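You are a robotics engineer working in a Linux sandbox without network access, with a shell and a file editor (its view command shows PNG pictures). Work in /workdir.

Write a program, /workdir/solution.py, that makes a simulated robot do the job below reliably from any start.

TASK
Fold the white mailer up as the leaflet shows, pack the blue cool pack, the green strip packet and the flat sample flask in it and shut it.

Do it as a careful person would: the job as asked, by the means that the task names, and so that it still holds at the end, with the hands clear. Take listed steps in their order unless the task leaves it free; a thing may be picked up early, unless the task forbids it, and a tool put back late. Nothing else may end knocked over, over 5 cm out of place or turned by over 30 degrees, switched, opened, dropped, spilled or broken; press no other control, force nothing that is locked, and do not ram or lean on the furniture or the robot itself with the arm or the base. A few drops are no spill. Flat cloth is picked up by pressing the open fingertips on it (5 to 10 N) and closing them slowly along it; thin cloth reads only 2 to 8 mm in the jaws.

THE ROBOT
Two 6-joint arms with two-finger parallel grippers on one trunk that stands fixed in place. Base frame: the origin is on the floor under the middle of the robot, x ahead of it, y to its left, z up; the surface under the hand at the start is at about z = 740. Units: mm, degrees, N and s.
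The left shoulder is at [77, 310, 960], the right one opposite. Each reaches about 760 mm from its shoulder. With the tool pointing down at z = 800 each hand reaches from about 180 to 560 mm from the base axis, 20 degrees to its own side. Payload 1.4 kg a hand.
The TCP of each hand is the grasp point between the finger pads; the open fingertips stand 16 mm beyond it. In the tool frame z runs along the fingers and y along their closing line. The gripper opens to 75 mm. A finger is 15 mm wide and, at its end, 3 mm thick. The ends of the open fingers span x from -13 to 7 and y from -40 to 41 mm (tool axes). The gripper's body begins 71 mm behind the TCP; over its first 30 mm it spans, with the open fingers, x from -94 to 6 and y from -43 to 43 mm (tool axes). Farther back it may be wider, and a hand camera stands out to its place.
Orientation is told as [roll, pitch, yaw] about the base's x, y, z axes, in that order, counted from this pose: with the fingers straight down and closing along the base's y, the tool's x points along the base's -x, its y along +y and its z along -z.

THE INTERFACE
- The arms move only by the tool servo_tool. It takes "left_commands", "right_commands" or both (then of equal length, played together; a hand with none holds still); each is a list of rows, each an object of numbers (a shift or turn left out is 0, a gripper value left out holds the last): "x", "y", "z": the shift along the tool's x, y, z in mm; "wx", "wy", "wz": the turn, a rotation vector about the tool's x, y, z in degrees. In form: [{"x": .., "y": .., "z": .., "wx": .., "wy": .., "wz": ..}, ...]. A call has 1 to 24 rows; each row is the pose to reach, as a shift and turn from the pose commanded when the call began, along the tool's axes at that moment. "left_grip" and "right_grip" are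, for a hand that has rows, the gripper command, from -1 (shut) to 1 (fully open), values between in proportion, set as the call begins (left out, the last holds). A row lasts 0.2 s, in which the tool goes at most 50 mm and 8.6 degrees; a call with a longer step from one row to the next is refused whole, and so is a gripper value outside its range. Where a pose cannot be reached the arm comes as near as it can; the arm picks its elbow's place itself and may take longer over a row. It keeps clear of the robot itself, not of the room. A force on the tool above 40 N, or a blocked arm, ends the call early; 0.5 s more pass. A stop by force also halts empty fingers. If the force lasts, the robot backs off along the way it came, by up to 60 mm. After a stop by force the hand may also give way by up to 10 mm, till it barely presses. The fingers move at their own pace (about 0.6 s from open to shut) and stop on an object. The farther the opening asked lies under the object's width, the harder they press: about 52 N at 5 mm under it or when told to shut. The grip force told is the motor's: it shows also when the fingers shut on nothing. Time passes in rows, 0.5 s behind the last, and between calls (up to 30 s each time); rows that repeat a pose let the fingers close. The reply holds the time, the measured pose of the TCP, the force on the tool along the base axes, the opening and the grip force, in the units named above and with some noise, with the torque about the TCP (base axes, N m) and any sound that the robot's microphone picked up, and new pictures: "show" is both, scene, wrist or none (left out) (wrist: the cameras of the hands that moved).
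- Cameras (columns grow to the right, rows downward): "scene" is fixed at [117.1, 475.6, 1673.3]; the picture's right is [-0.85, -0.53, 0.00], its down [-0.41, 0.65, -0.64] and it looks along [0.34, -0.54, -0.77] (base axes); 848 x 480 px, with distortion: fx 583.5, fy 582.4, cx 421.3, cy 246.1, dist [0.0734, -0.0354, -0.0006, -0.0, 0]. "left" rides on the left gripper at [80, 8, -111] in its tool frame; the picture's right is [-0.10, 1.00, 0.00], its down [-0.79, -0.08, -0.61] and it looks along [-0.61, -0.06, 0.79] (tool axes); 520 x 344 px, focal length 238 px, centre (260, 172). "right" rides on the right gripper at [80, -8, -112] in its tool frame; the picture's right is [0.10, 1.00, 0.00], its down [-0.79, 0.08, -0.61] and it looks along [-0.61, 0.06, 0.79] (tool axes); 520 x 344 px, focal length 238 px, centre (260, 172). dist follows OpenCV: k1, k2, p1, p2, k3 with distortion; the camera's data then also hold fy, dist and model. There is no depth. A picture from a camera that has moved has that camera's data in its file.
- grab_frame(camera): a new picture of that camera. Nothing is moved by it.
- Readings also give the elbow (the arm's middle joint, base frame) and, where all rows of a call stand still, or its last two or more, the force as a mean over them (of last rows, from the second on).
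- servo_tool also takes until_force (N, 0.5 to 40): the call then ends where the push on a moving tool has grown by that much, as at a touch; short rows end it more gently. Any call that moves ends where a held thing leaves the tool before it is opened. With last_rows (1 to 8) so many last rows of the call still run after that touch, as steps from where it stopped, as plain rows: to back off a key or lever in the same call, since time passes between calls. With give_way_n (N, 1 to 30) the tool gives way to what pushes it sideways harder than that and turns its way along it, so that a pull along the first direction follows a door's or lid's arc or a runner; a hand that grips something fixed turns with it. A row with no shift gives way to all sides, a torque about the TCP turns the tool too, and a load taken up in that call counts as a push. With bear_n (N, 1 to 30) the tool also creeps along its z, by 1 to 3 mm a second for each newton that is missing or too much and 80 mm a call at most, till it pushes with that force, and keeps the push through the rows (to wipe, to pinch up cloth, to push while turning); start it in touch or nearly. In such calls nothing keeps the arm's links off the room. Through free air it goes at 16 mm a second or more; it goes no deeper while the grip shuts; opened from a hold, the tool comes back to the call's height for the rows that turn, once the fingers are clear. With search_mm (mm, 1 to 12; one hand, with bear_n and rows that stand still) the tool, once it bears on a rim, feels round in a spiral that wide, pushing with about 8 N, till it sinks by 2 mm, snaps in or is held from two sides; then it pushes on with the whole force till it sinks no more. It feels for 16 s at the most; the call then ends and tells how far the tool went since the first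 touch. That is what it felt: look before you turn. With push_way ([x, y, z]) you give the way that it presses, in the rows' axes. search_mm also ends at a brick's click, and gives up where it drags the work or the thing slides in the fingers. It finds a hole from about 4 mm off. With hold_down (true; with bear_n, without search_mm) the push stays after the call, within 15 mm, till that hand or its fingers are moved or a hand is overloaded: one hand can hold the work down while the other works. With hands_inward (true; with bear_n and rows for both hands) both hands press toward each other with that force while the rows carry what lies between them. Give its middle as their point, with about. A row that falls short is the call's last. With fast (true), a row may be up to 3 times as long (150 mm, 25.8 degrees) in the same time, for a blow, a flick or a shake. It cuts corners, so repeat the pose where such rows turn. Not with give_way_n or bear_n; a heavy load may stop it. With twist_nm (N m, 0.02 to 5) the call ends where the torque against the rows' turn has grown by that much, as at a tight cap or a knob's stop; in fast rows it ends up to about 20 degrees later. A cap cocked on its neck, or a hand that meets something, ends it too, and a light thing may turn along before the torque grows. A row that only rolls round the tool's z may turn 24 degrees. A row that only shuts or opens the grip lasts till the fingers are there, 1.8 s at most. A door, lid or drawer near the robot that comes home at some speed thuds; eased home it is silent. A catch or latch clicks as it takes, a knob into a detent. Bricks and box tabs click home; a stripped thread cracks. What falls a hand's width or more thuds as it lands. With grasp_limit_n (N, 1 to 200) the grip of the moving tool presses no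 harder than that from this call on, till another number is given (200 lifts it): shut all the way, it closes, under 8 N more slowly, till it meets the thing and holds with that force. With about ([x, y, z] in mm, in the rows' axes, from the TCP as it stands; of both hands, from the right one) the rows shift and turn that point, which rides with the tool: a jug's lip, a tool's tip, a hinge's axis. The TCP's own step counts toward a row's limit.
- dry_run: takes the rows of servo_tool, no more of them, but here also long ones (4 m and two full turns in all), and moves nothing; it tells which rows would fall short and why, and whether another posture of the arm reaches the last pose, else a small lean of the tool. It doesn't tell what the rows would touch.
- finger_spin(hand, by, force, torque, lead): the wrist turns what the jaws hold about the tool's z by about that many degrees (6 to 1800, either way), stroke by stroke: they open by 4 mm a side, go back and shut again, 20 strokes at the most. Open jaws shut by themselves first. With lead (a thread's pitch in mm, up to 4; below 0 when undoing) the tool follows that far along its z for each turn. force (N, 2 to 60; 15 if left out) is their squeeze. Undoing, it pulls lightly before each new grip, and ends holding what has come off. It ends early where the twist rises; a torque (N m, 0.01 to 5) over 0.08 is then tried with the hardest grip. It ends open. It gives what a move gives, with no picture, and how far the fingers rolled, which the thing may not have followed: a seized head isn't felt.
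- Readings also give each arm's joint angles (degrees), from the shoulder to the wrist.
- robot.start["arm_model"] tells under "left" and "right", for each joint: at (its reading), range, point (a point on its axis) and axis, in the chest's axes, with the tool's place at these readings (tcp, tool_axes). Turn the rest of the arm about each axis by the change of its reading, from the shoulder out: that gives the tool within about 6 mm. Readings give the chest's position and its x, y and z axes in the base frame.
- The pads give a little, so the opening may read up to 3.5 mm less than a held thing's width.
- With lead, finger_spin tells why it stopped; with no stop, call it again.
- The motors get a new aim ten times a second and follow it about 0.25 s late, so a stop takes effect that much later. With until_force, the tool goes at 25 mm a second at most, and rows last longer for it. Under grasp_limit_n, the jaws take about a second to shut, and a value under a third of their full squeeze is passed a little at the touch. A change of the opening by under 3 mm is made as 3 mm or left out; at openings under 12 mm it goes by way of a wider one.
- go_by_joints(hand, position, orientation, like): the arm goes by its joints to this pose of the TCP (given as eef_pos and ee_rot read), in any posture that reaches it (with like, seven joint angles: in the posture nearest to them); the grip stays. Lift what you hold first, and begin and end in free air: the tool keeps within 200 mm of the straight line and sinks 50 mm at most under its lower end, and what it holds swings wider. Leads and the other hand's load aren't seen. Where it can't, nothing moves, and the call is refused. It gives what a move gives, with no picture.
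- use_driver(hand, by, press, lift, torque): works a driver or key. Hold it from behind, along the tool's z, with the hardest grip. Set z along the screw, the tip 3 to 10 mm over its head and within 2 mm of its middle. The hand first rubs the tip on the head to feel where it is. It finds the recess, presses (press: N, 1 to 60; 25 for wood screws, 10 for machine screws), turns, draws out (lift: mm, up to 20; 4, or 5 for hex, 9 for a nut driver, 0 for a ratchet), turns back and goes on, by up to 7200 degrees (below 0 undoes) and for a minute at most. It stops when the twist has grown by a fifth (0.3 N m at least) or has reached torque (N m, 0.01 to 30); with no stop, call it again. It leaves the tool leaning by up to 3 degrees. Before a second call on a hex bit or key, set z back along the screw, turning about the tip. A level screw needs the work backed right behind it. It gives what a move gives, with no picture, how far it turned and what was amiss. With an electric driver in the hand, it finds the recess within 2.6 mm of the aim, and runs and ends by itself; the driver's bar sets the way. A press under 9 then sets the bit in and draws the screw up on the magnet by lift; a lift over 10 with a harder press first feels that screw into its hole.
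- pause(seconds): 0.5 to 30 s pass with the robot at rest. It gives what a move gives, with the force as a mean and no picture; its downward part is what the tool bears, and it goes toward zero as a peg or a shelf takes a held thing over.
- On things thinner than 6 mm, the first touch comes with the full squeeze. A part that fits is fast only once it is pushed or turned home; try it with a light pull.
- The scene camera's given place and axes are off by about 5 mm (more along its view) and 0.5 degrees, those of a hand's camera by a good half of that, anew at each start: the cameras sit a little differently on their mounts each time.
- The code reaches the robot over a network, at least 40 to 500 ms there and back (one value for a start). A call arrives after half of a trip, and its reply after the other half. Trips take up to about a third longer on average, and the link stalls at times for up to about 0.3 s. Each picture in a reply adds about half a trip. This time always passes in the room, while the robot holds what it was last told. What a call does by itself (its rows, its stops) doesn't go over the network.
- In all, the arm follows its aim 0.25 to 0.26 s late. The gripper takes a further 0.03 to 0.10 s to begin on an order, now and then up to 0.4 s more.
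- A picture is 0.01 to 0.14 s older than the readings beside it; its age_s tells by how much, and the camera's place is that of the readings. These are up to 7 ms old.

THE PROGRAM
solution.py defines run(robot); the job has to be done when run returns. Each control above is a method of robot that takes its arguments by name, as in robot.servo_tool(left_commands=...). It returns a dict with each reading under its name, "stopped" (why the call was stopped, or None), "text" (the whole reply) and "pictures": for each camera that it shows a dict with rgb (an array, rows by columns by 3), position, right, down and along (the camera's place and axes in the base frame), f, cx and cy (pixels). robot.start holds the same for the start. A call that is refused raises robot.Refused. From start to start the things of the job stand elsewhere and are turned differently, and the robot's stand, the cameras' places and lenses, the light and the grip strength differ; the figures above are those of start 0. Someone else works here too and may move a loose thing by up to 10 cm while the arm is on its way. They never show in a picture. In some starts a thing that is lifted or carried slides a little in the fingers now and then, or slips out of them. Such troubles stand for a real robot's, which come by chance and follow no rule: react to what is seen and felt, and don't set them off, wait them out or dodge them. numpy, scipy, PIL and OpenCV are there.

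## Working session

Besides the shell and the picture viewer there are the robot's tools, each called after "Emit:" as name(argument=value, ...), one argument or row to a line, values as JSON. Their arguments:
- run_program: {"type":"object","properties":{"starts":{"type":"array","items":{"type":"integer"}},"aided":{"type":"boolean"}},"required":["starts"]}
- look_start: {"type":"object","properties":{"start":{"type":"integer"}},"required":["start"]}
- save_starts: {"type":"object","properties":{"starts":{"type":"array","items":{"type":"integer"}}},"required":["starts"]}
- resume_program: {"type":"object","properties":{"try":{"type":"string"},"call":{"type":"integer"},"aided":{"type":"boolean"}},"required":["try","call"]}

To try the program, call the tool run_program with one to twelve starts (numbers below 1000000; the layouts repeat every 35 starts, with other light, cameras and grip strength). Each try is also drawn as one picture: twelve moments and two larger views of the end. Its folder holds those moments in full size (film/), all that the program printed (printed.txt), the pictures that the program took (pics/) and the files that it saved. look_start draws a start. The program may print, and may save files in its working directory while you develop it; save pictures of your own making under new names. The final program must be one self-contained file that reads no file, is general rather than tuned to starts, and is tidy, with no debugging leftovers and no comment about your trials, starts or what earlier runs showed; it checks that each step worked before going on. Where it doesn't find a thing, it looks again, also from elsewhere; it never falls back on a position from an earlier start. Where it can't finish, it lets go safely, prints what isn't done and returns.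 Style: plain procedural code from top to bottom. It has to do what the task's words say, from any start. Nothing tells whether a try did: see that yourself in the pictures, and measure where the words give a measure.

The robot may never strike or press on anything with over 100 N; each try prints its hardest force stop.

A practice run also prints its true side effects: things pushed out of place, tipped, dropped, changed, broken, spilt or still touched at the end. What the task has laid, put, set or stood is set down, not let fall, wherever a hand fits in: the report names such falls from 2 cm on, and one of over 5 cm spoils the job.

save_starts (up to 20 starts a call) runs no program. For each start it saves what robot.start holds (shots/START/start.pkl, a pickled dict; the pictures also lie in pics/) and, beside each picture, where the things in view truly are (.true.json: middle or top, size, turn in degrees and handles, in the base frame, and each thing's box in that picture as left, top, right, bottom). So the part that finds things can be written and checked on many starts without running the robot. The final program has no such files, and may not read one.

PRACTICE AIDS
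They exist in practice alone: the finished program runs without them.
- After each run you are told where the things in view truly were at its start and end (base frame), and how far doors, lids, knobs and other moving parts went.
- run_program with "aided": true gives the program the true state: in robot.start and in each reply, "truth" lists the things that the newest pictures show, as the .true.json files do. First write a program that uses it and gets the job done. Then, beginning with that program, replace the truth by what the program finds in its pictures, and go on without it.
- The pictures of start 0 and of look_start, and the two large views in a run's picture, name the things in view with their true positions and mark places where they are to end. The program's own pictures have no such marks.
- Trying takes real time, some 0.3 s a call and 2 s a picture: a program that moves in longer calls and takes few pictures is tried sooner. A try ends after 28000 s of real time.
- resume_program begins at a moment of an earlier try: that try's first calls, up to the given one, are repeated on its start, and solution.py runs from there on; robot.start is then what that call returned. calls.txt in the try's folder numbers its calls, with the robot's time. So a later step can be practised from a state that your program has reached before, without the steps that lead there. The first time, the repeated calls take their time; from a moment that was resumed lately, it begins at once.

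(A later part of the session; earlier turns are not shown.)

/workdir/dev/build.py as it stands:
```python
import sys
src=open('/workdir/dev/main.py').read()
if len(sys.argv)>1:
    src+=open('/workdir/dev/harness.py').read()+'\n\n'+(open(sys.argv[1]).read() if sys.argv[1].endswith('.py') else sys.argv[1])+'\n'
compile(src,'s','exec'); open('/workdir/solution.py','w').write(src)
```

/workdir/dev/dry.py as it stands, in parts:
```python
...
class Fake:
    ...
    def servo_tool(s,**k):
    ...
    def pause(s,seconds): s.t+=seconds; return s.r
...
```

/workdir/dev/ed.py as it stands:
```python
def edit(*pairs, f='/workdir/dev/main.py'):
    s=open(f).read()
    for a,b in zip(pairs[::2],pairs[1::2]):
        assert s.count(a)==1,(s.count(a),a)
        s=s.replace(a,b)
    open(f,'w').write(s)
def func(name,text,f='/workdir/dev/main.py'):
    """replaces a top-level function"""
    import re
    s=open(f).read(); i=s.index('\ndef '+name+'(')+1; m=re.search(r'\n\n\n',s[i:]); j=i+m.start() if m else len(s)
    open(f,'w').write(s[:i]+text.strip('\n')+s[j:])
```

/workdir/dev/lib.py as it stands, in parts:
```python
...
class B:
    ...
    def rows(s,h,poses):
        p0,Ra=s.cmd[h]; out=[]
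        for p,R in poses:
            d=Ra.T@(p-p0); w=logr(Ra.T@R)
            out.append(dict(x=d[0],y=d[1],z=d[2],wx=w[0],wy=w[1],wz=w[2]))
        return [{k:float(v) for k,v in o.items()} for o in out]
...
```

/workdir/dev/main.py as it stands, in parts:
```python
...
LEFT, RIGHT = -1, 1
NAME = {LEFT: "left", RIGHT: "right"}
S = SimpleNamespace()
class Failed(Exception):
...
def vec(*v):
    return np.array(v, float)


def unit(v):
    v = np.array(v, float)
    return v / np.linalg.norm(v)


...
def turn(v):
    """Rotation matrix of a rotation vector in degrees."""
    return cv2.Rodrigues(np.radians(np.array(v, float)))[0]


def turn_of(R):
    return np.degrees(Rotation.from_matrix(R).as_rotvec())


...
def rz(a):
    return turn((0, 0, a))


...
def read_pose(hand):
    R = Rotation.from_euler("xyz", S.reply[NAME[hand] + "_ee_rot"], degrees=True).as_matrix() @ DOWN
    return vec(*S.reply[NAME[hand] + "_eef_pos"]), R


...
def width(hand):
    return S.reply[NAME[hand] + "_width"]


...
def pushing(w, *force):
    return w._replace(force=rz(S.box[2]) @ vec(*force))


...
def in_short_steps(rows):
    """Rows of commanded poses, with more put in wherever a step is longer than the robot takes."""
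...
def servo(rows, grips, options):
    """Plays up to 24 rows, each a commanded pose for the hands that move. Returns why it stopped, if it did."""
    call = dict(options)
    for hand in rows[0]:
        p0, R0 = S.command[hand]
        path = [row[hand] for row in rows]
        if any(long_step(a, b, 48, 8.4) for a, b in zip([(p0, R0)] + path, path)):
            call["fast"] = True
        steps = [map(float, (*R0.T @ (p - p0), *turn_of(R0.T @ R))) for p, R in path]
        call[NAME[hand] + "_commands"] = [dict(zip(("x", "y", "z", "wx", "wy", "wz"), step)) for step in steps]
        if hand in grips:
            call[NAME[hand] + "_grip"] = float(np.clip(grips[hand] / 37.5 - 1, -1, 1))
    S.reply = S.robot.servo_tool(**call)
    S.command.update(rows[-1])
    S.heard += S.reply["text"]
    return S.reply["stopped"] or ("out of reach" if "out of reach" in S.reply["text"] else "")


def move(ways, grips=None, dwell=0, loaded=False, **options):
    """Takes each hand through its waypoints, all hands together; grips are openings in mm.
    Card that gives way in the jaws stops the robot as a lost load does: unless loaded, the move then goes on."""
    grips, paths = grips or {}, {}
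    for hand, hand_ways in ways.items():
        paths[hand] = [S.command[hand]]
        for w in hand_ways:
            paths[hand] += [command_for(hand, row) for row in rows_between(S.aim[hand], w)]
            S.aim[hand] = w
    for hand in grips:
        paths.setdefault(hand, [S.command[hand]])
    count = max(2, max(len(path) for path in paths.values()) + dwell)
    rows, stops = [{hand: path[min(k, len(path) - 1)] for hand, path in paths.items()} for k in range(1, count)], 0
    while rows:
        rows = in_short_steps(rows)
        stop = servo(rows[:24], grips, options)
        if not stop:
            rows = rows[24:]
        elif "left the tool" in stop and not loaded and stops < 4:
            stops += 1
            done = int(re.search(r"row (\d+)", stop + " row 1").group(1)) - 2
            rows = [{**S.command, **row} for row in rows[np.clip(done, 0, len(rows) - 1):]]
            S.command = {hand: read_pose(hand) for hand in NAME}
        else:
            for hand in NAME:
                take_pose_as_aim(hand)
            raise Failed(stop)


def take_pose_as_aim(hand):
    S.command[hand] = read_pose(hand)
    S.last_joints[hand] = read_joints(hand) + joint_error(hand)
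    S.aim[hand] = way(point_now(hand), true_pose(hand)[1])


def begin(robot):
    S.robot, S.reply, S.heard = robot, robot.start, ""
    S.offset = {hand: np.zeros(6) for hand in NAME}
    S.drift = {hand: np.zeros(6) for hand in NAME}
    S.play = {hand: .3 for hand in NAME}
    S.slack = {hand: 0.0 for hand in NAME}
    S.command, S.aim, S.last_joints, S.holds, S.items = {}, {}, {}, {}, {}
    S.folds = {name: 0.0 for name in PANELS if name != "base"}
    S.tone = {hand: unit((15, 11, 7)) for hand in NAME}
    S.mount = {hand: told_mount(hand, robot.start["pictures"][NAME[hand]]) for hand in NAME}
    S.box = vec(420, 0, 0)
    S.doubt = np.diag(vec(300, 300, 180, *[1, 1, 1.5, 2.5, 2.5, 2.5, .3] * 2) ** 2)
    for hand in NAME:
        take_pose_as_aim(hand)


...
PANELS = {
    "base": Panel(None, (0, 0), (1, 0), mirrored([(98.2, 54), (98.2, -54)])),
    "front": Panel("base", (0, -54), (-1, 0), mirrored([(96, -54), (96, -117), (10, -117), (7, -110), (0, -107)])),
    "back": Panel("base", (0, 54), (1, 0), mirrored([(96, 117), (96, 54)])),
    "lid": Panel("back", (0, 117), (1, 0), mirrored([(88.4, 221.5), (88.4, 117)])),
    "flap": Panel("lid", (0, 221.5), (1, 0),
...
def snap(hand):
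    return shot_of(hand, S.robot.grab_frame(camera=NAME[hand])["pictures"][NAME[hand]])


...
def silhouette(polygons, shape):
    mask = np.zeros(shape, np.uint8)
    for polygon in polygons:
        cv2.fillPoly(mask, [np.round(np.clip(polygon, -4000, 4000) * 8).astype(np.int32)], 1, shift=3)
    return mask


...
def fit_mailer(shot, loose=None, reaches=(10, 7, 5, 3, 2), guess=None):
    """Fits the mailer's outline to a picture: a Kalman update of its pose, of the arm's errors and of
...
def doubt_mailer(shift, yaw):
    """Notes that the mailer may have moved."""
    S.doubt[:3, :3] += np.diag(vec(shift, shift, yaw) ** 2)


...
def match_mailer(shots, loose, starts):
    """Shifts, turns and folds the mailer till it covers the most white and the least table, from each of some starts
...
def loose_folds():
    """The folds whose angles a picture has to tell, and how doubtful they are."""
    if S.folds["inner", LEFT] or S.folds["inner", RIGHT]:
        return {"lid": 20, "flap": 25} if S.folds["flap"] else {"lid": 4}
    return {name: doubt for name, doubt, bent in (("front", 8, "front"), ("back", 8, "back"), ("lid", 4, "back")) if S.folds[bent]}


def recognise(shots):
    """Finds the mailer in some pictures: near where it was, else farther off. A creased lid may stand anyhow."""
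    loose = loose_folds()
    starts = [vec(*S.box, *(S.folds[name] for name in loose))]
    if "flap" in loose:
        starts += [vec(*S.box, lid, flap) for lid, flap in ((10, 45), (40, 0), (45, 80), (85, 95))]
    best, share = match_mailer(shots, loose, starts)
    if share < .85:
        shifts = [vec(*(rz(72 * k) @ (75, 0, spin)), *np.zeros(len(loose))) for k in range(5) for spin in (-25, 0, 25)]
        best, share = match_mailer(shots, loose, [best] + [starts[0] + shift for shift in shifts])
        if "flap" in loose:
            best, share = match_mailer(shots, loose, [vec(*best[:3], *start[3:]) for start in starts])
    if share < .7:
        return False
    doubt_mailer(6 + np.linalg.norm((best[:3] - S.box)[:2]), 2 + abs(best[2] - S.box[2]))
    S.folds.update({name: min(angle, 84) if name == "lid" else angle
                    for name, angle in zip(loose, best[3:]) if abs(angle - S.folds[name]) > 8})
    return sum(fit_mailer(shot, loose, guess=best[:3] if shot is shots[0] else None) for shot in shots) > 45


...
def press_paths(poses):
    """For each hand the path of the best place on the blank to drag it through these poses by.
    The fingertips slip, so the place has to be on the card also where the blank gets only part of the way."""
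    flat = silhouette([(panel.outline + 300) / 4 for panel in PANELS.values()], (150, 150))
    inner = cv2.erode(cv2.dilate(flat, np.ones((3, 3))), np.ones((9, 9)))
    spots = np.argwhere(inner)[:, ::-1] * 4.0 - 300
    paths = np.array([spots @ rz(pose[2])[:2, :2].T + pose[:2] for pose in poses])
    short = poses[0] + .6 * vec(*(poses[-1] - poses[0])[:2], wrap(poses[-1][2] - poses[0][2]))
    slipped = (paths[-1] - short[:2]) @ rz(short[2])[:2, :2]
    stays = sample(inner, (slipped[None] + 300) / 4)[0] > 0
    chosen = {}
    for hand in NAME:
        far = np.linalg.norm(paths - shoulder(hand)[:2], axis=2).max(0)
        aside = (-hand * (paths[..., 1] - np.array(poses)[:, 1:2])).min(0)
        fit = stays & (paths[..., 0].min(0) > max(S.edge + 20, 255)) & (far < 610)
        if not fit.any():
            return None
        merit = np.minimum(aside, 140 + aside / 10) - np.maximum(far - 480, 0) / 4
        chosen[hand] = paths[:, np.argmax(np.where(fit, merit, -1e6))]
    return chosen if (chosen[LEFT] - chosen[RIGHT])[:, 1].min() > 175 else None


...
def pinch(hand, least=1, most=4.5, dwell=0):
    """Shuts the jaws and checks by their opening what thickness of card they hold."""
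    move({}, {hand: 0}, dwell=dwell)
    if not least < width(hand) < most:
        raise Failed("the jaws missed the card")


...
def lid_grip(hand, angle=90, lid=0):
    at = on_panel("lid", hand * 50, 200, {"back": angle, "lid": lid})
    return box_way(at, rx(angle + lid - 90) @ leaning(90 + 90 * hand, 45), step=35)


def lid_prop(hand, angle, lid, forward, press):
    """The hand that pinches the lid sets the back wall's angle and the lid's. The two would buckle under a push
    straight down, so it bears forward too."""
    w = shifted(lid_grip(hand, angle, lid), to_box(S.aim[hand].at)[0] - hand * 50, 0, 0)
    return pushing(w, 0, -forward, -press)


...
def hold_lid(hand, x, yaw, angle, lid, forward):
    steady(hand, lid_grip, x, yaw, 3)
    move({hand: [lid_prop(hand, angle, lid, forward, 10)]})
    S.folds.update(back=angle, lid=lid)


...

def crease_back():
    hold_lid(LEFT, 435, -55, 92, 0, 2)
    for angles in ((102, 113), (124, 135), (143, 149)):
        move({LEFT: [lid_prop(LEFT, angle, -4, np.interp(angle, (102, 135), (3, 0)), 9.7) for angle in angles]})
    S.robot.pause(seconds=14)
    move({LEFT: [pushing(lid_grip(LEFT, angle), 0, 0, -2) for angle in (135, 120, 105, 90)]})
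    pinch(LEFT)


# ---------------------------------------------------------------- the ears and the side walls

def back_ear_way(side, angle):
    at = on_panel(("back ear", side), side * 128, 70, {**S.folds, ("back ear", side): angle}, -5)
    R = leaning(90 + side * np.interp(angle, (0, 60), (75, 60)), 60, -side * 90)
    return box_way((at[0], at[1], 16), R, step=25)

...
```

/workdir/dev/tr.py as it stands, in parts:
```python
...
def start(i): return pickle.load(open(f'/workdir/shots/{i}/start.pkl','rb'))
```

```bash
cd /workdir/dev; python - <<'E'
from ed import *
edit('''    S.reply = S.robot.servo_tool(**call)
    S.command.update(rows[-1])
    S.heard += S.reply["text"]
    return S.reply["stopped"] or ("out of reach" if "out of reach" in S.reply["text"] else "")
''','''    S.reply = S.robot.servo_tool(**call)
    S.heard += S.reply["text"]
    if S.reply["stopped"]:
        S.command = {hand: read_pose(hand) for hand in NAME}
        return S.reply["stopped"]
    shortfalls = re.findall(r"(\\w+) hand out of reach.*?row (\\d+).*?short by ([\\d.]+) mm and ([\\d.]+) deg", S.reply["text"])
    played = int(shortfalls[0][1]) if shortfalls else len(rows)
    S.command.update(rows[played - 1])
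    for name, _, far, spin in shortfalls:
        hand = LEFT if name == "left" else RIGHT
        (p, R), (read, axes) = S.command[hand], read_pose(hand)
        S.command[hand] = p + unit(read - p) * float(far), R @ turn(unit(turn_of(R.T @ axes)) * float(spin))
    if any(float(far) > 12 for _, _, far, _ in shortfalls) or 0 < len(shortfalls) and played < len(rows):
        return f"row {played} is out of reach"
    return None
''',
'''        rows = in_short_steps(rows)
        stop = servo(rows[:24], grips, options)
''','''        rows, before = in_short_steps(rows), dict(S.command)
        stop = servo(rows[:24], grips, options)
''',
'''            rows = [{**S.command, **row} for row in rows[np.clip(done, 0, len(rows) - 1):]]
            S.command = {hand: read_pose(hand) for hand in NAME}
''','''            rows = [{**before, **row} for row in rows[np.clip(done, 0, len(rows) - 1):]]
''',
'''def take_pose_as_aim(hand):
    S.command[hand] = read_pose(hand)
''','''def take_pose_as_aim(hand):
''',
'''    S.command, S.aim, S.last_joints, S.holds, S.items = {}, {}, {}, {}, {}
''','''    S.command = {hand: read_pose(hand) for hand in NAME}
    S.aim, S.last_joints, S.holds, S.items = {}, {}, {}, {}
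''',
'''    return v / np.linalg.norm(v)
''','''    return v / (np.linalg.norm(v) + 1e-9)
''',
'''    flat = silhouette([(panel.outline + 300) / 4 for panel in PANELS.values()], (150, 150))
''','''    flat = silhouette([(panel.outline + 300) / 4 for name, panel in PANELS.items() if "ear" not in name[0]], (150, 150))
''',
'''    return {name: doubt for name, doubt, bent in (("front", 8, "front"), ("back", 8, "back"), ("lid", 4, "back")) if S.folds[bent]}
''','''    if S.folds["back"]:
        return {"front": 4, "back": 8, "lid": 4}
    return {"front": 8} if S.folds["front"] else {}
''')
func('recognise','''
def recognise(shots, anywhere):
    """Finds the mailer in some pictures, near where it was or anywhere. A creased lid may stand anyhow."""
    loose = loose_folds()
    starts = [vec(*S.box, *(S.folds[name] for name in loose))]
    if "flap" in loose:
        starts += [vec(*S.box, lid, flap) for lid, flap in ((10, 45), (40, 0), (45, 80), (85, 95))]
    best, share = match_mailer(shots, loose, starts)
    if anywhere:
        shifts = [vec(*(rz(72 * k) @ (75, 0, spin)), *np.zeros(len(loose))) for k in range(5) for spin in (-25, 0, 25)]
        best, share = match_mailer(shots, loose, [best] + [starts[0] + shift for shift in shifts])
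        if "flap" in loose:
            best, share = match_mailer(shots, loose, [vec(*best[:3], *start[3:]) for start in starts])
    far = np.linalg.norm((best[:3] - S.box)[:2])
    if share < (.7 if anywhere else .77 if far < 32 else .88 if len(shots) > 1 else 2):
        return False
    doubt_mailer(6 + far, 2 + abs(best[2] - S.box[2]))
    S.folds.update({name: min(angle, 84) if name == "lid" else angle
                    for name, angle in zip(loose, best[3:]) if abs(angle - S.folds[name]) > 8})
    return sum(fit_mailer(shot, loose, guess=best[:3] if shot is shots[0] else None) for shot in shots) > 60
''')
func('locate','''
def look(hands, view):
    if any(np.linalg.norm(S.aim[hand].at - view(hand).at) > 25 or width(hand) < 40 for hand in hands):
        move({hand: [view(hand)] for hand in hands}, {hand: 75 for hand in hands}, dwell=1)
    return [snap(hand) for hand in hands]


def locate(*hands):
    """Finds the mailer anew from the lookouts of these hands. Unless it is plainly about where it was,
    every free hand looks, also from higher up."""
    S.shots = look(hands, lookout)
    if recognise(S.shots, False):
        return
    waiting = {hand: [S.aim[hand]] for hand in NAME if hand not in S.holds}
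    S.shots = look(waiting, high_lookout) + look(waiting, lookout)
    found = recognise(S.shots, True)
    move(waiting)
    if not found:
        raise Failed("the mailer was not seen")
''')
func('crease_back','''
def crease_back():
    """Bends the back wall far over by the lid and waits, till it stays upright."""
    hold_lid(LEFT, 440, -70, 92, 0, 2)
    for _ in range(2):
        locate(RIGHT)
        if S.folds["back"] > 82 and S.folds["lid"] < 11:
            break
        move({LEFT: [lid_prop(LEFT, 95, -3, 2, 10)]})
    for angles in ((102, 113), (124, 135), (141, 145)):
        move({LEFT: [lid_prop(LEFT, angle, -5, np.interp(angle, (102, 135), (3, 0)), 10) for angle in angles]})
    S.robot.pause(seconds=14)
    move({LEFT: [pushing(lid_grip(LEFT, angle), 0, 0, -2) for angle in (135, 120, 105, 90)]})
    pinch(LEFT)
''')
E
grep -n "def withdraw" -A16 main.py; sed -n 70,120p dry.py
```

```text
1562:def withdraw():
1563-    """Opens both hands and takes them out of whatever they are in. A stop leaves in doubt what the arms were
1564-    last told, so that is taken afresh from where they come to rest."""
1565-    S.holds.clear()
1566-    for hand in NAME:
1567-        w = S.aim[hand]
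1568-        low = point_now(hand)[2] < TABLE + 215
1569-        for ways, grips in (([raised(w, 0)] * 2, {hand: max(width(hand) + 10, 35)}),
1570-                            ([backed(w, 90 * low)], {}), (departure(hand, backed(w, 90 * low))[1:], {})):
1571-            try:
1572-                move({hand: ways}, grips, dwell=1, grasp_limit_n=200)
1573-            except Failed as trouble:
1574-                print(f"While withdrawing the {NAME[hand]} hand: {trouble}")
1575-        S.command[hand] = chain(hand, read_joints(hand) + FRICTION * S.drift[hand])[:2]
1576-
1577-
1578-def attempt(what, step, *arguments):
    r=n in SEEN; SEEN.add(n); return r and M.S.folds['lid']<65
M.shows_in_box=in_box
def map_table(s):
    M.S.edge=EDGE; M.S.back=np.where(np.abs(M.MAP_Y)<230,BACK,1000); M.S.room=np.minimum((M.MAP_X-EDGE)[:,None],500-np.abs(M.MAP_Y))
M.map_table=map_table
_setup=M.setup
def setup(robot,res=None):
    _setup(robot,None); robot.cmd=dict(M.S.command)
M.setup=setup; M.DRY=True; M.FIRST=0; M.keep=lambda:0
if os.environ.get('LAST'): M.LAST=int(os.environ['LAST'])
f=Fake(); M.run(f); print(N,'sim time',round(f.t),'calls',M.D.n,M.S.items.values() if M.LAST<9 else '')
```

```bash
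cd /workdir/dev && wc -l main.py harness.py dry.py && python build.py "LAST=99" && python dry.py 27 230 720 2>&1 | tail -30
```

```text
 1595 main.py
  169 harness.py
   80 dry.py
 1844 total
27 sim time 585 calls 389 
```

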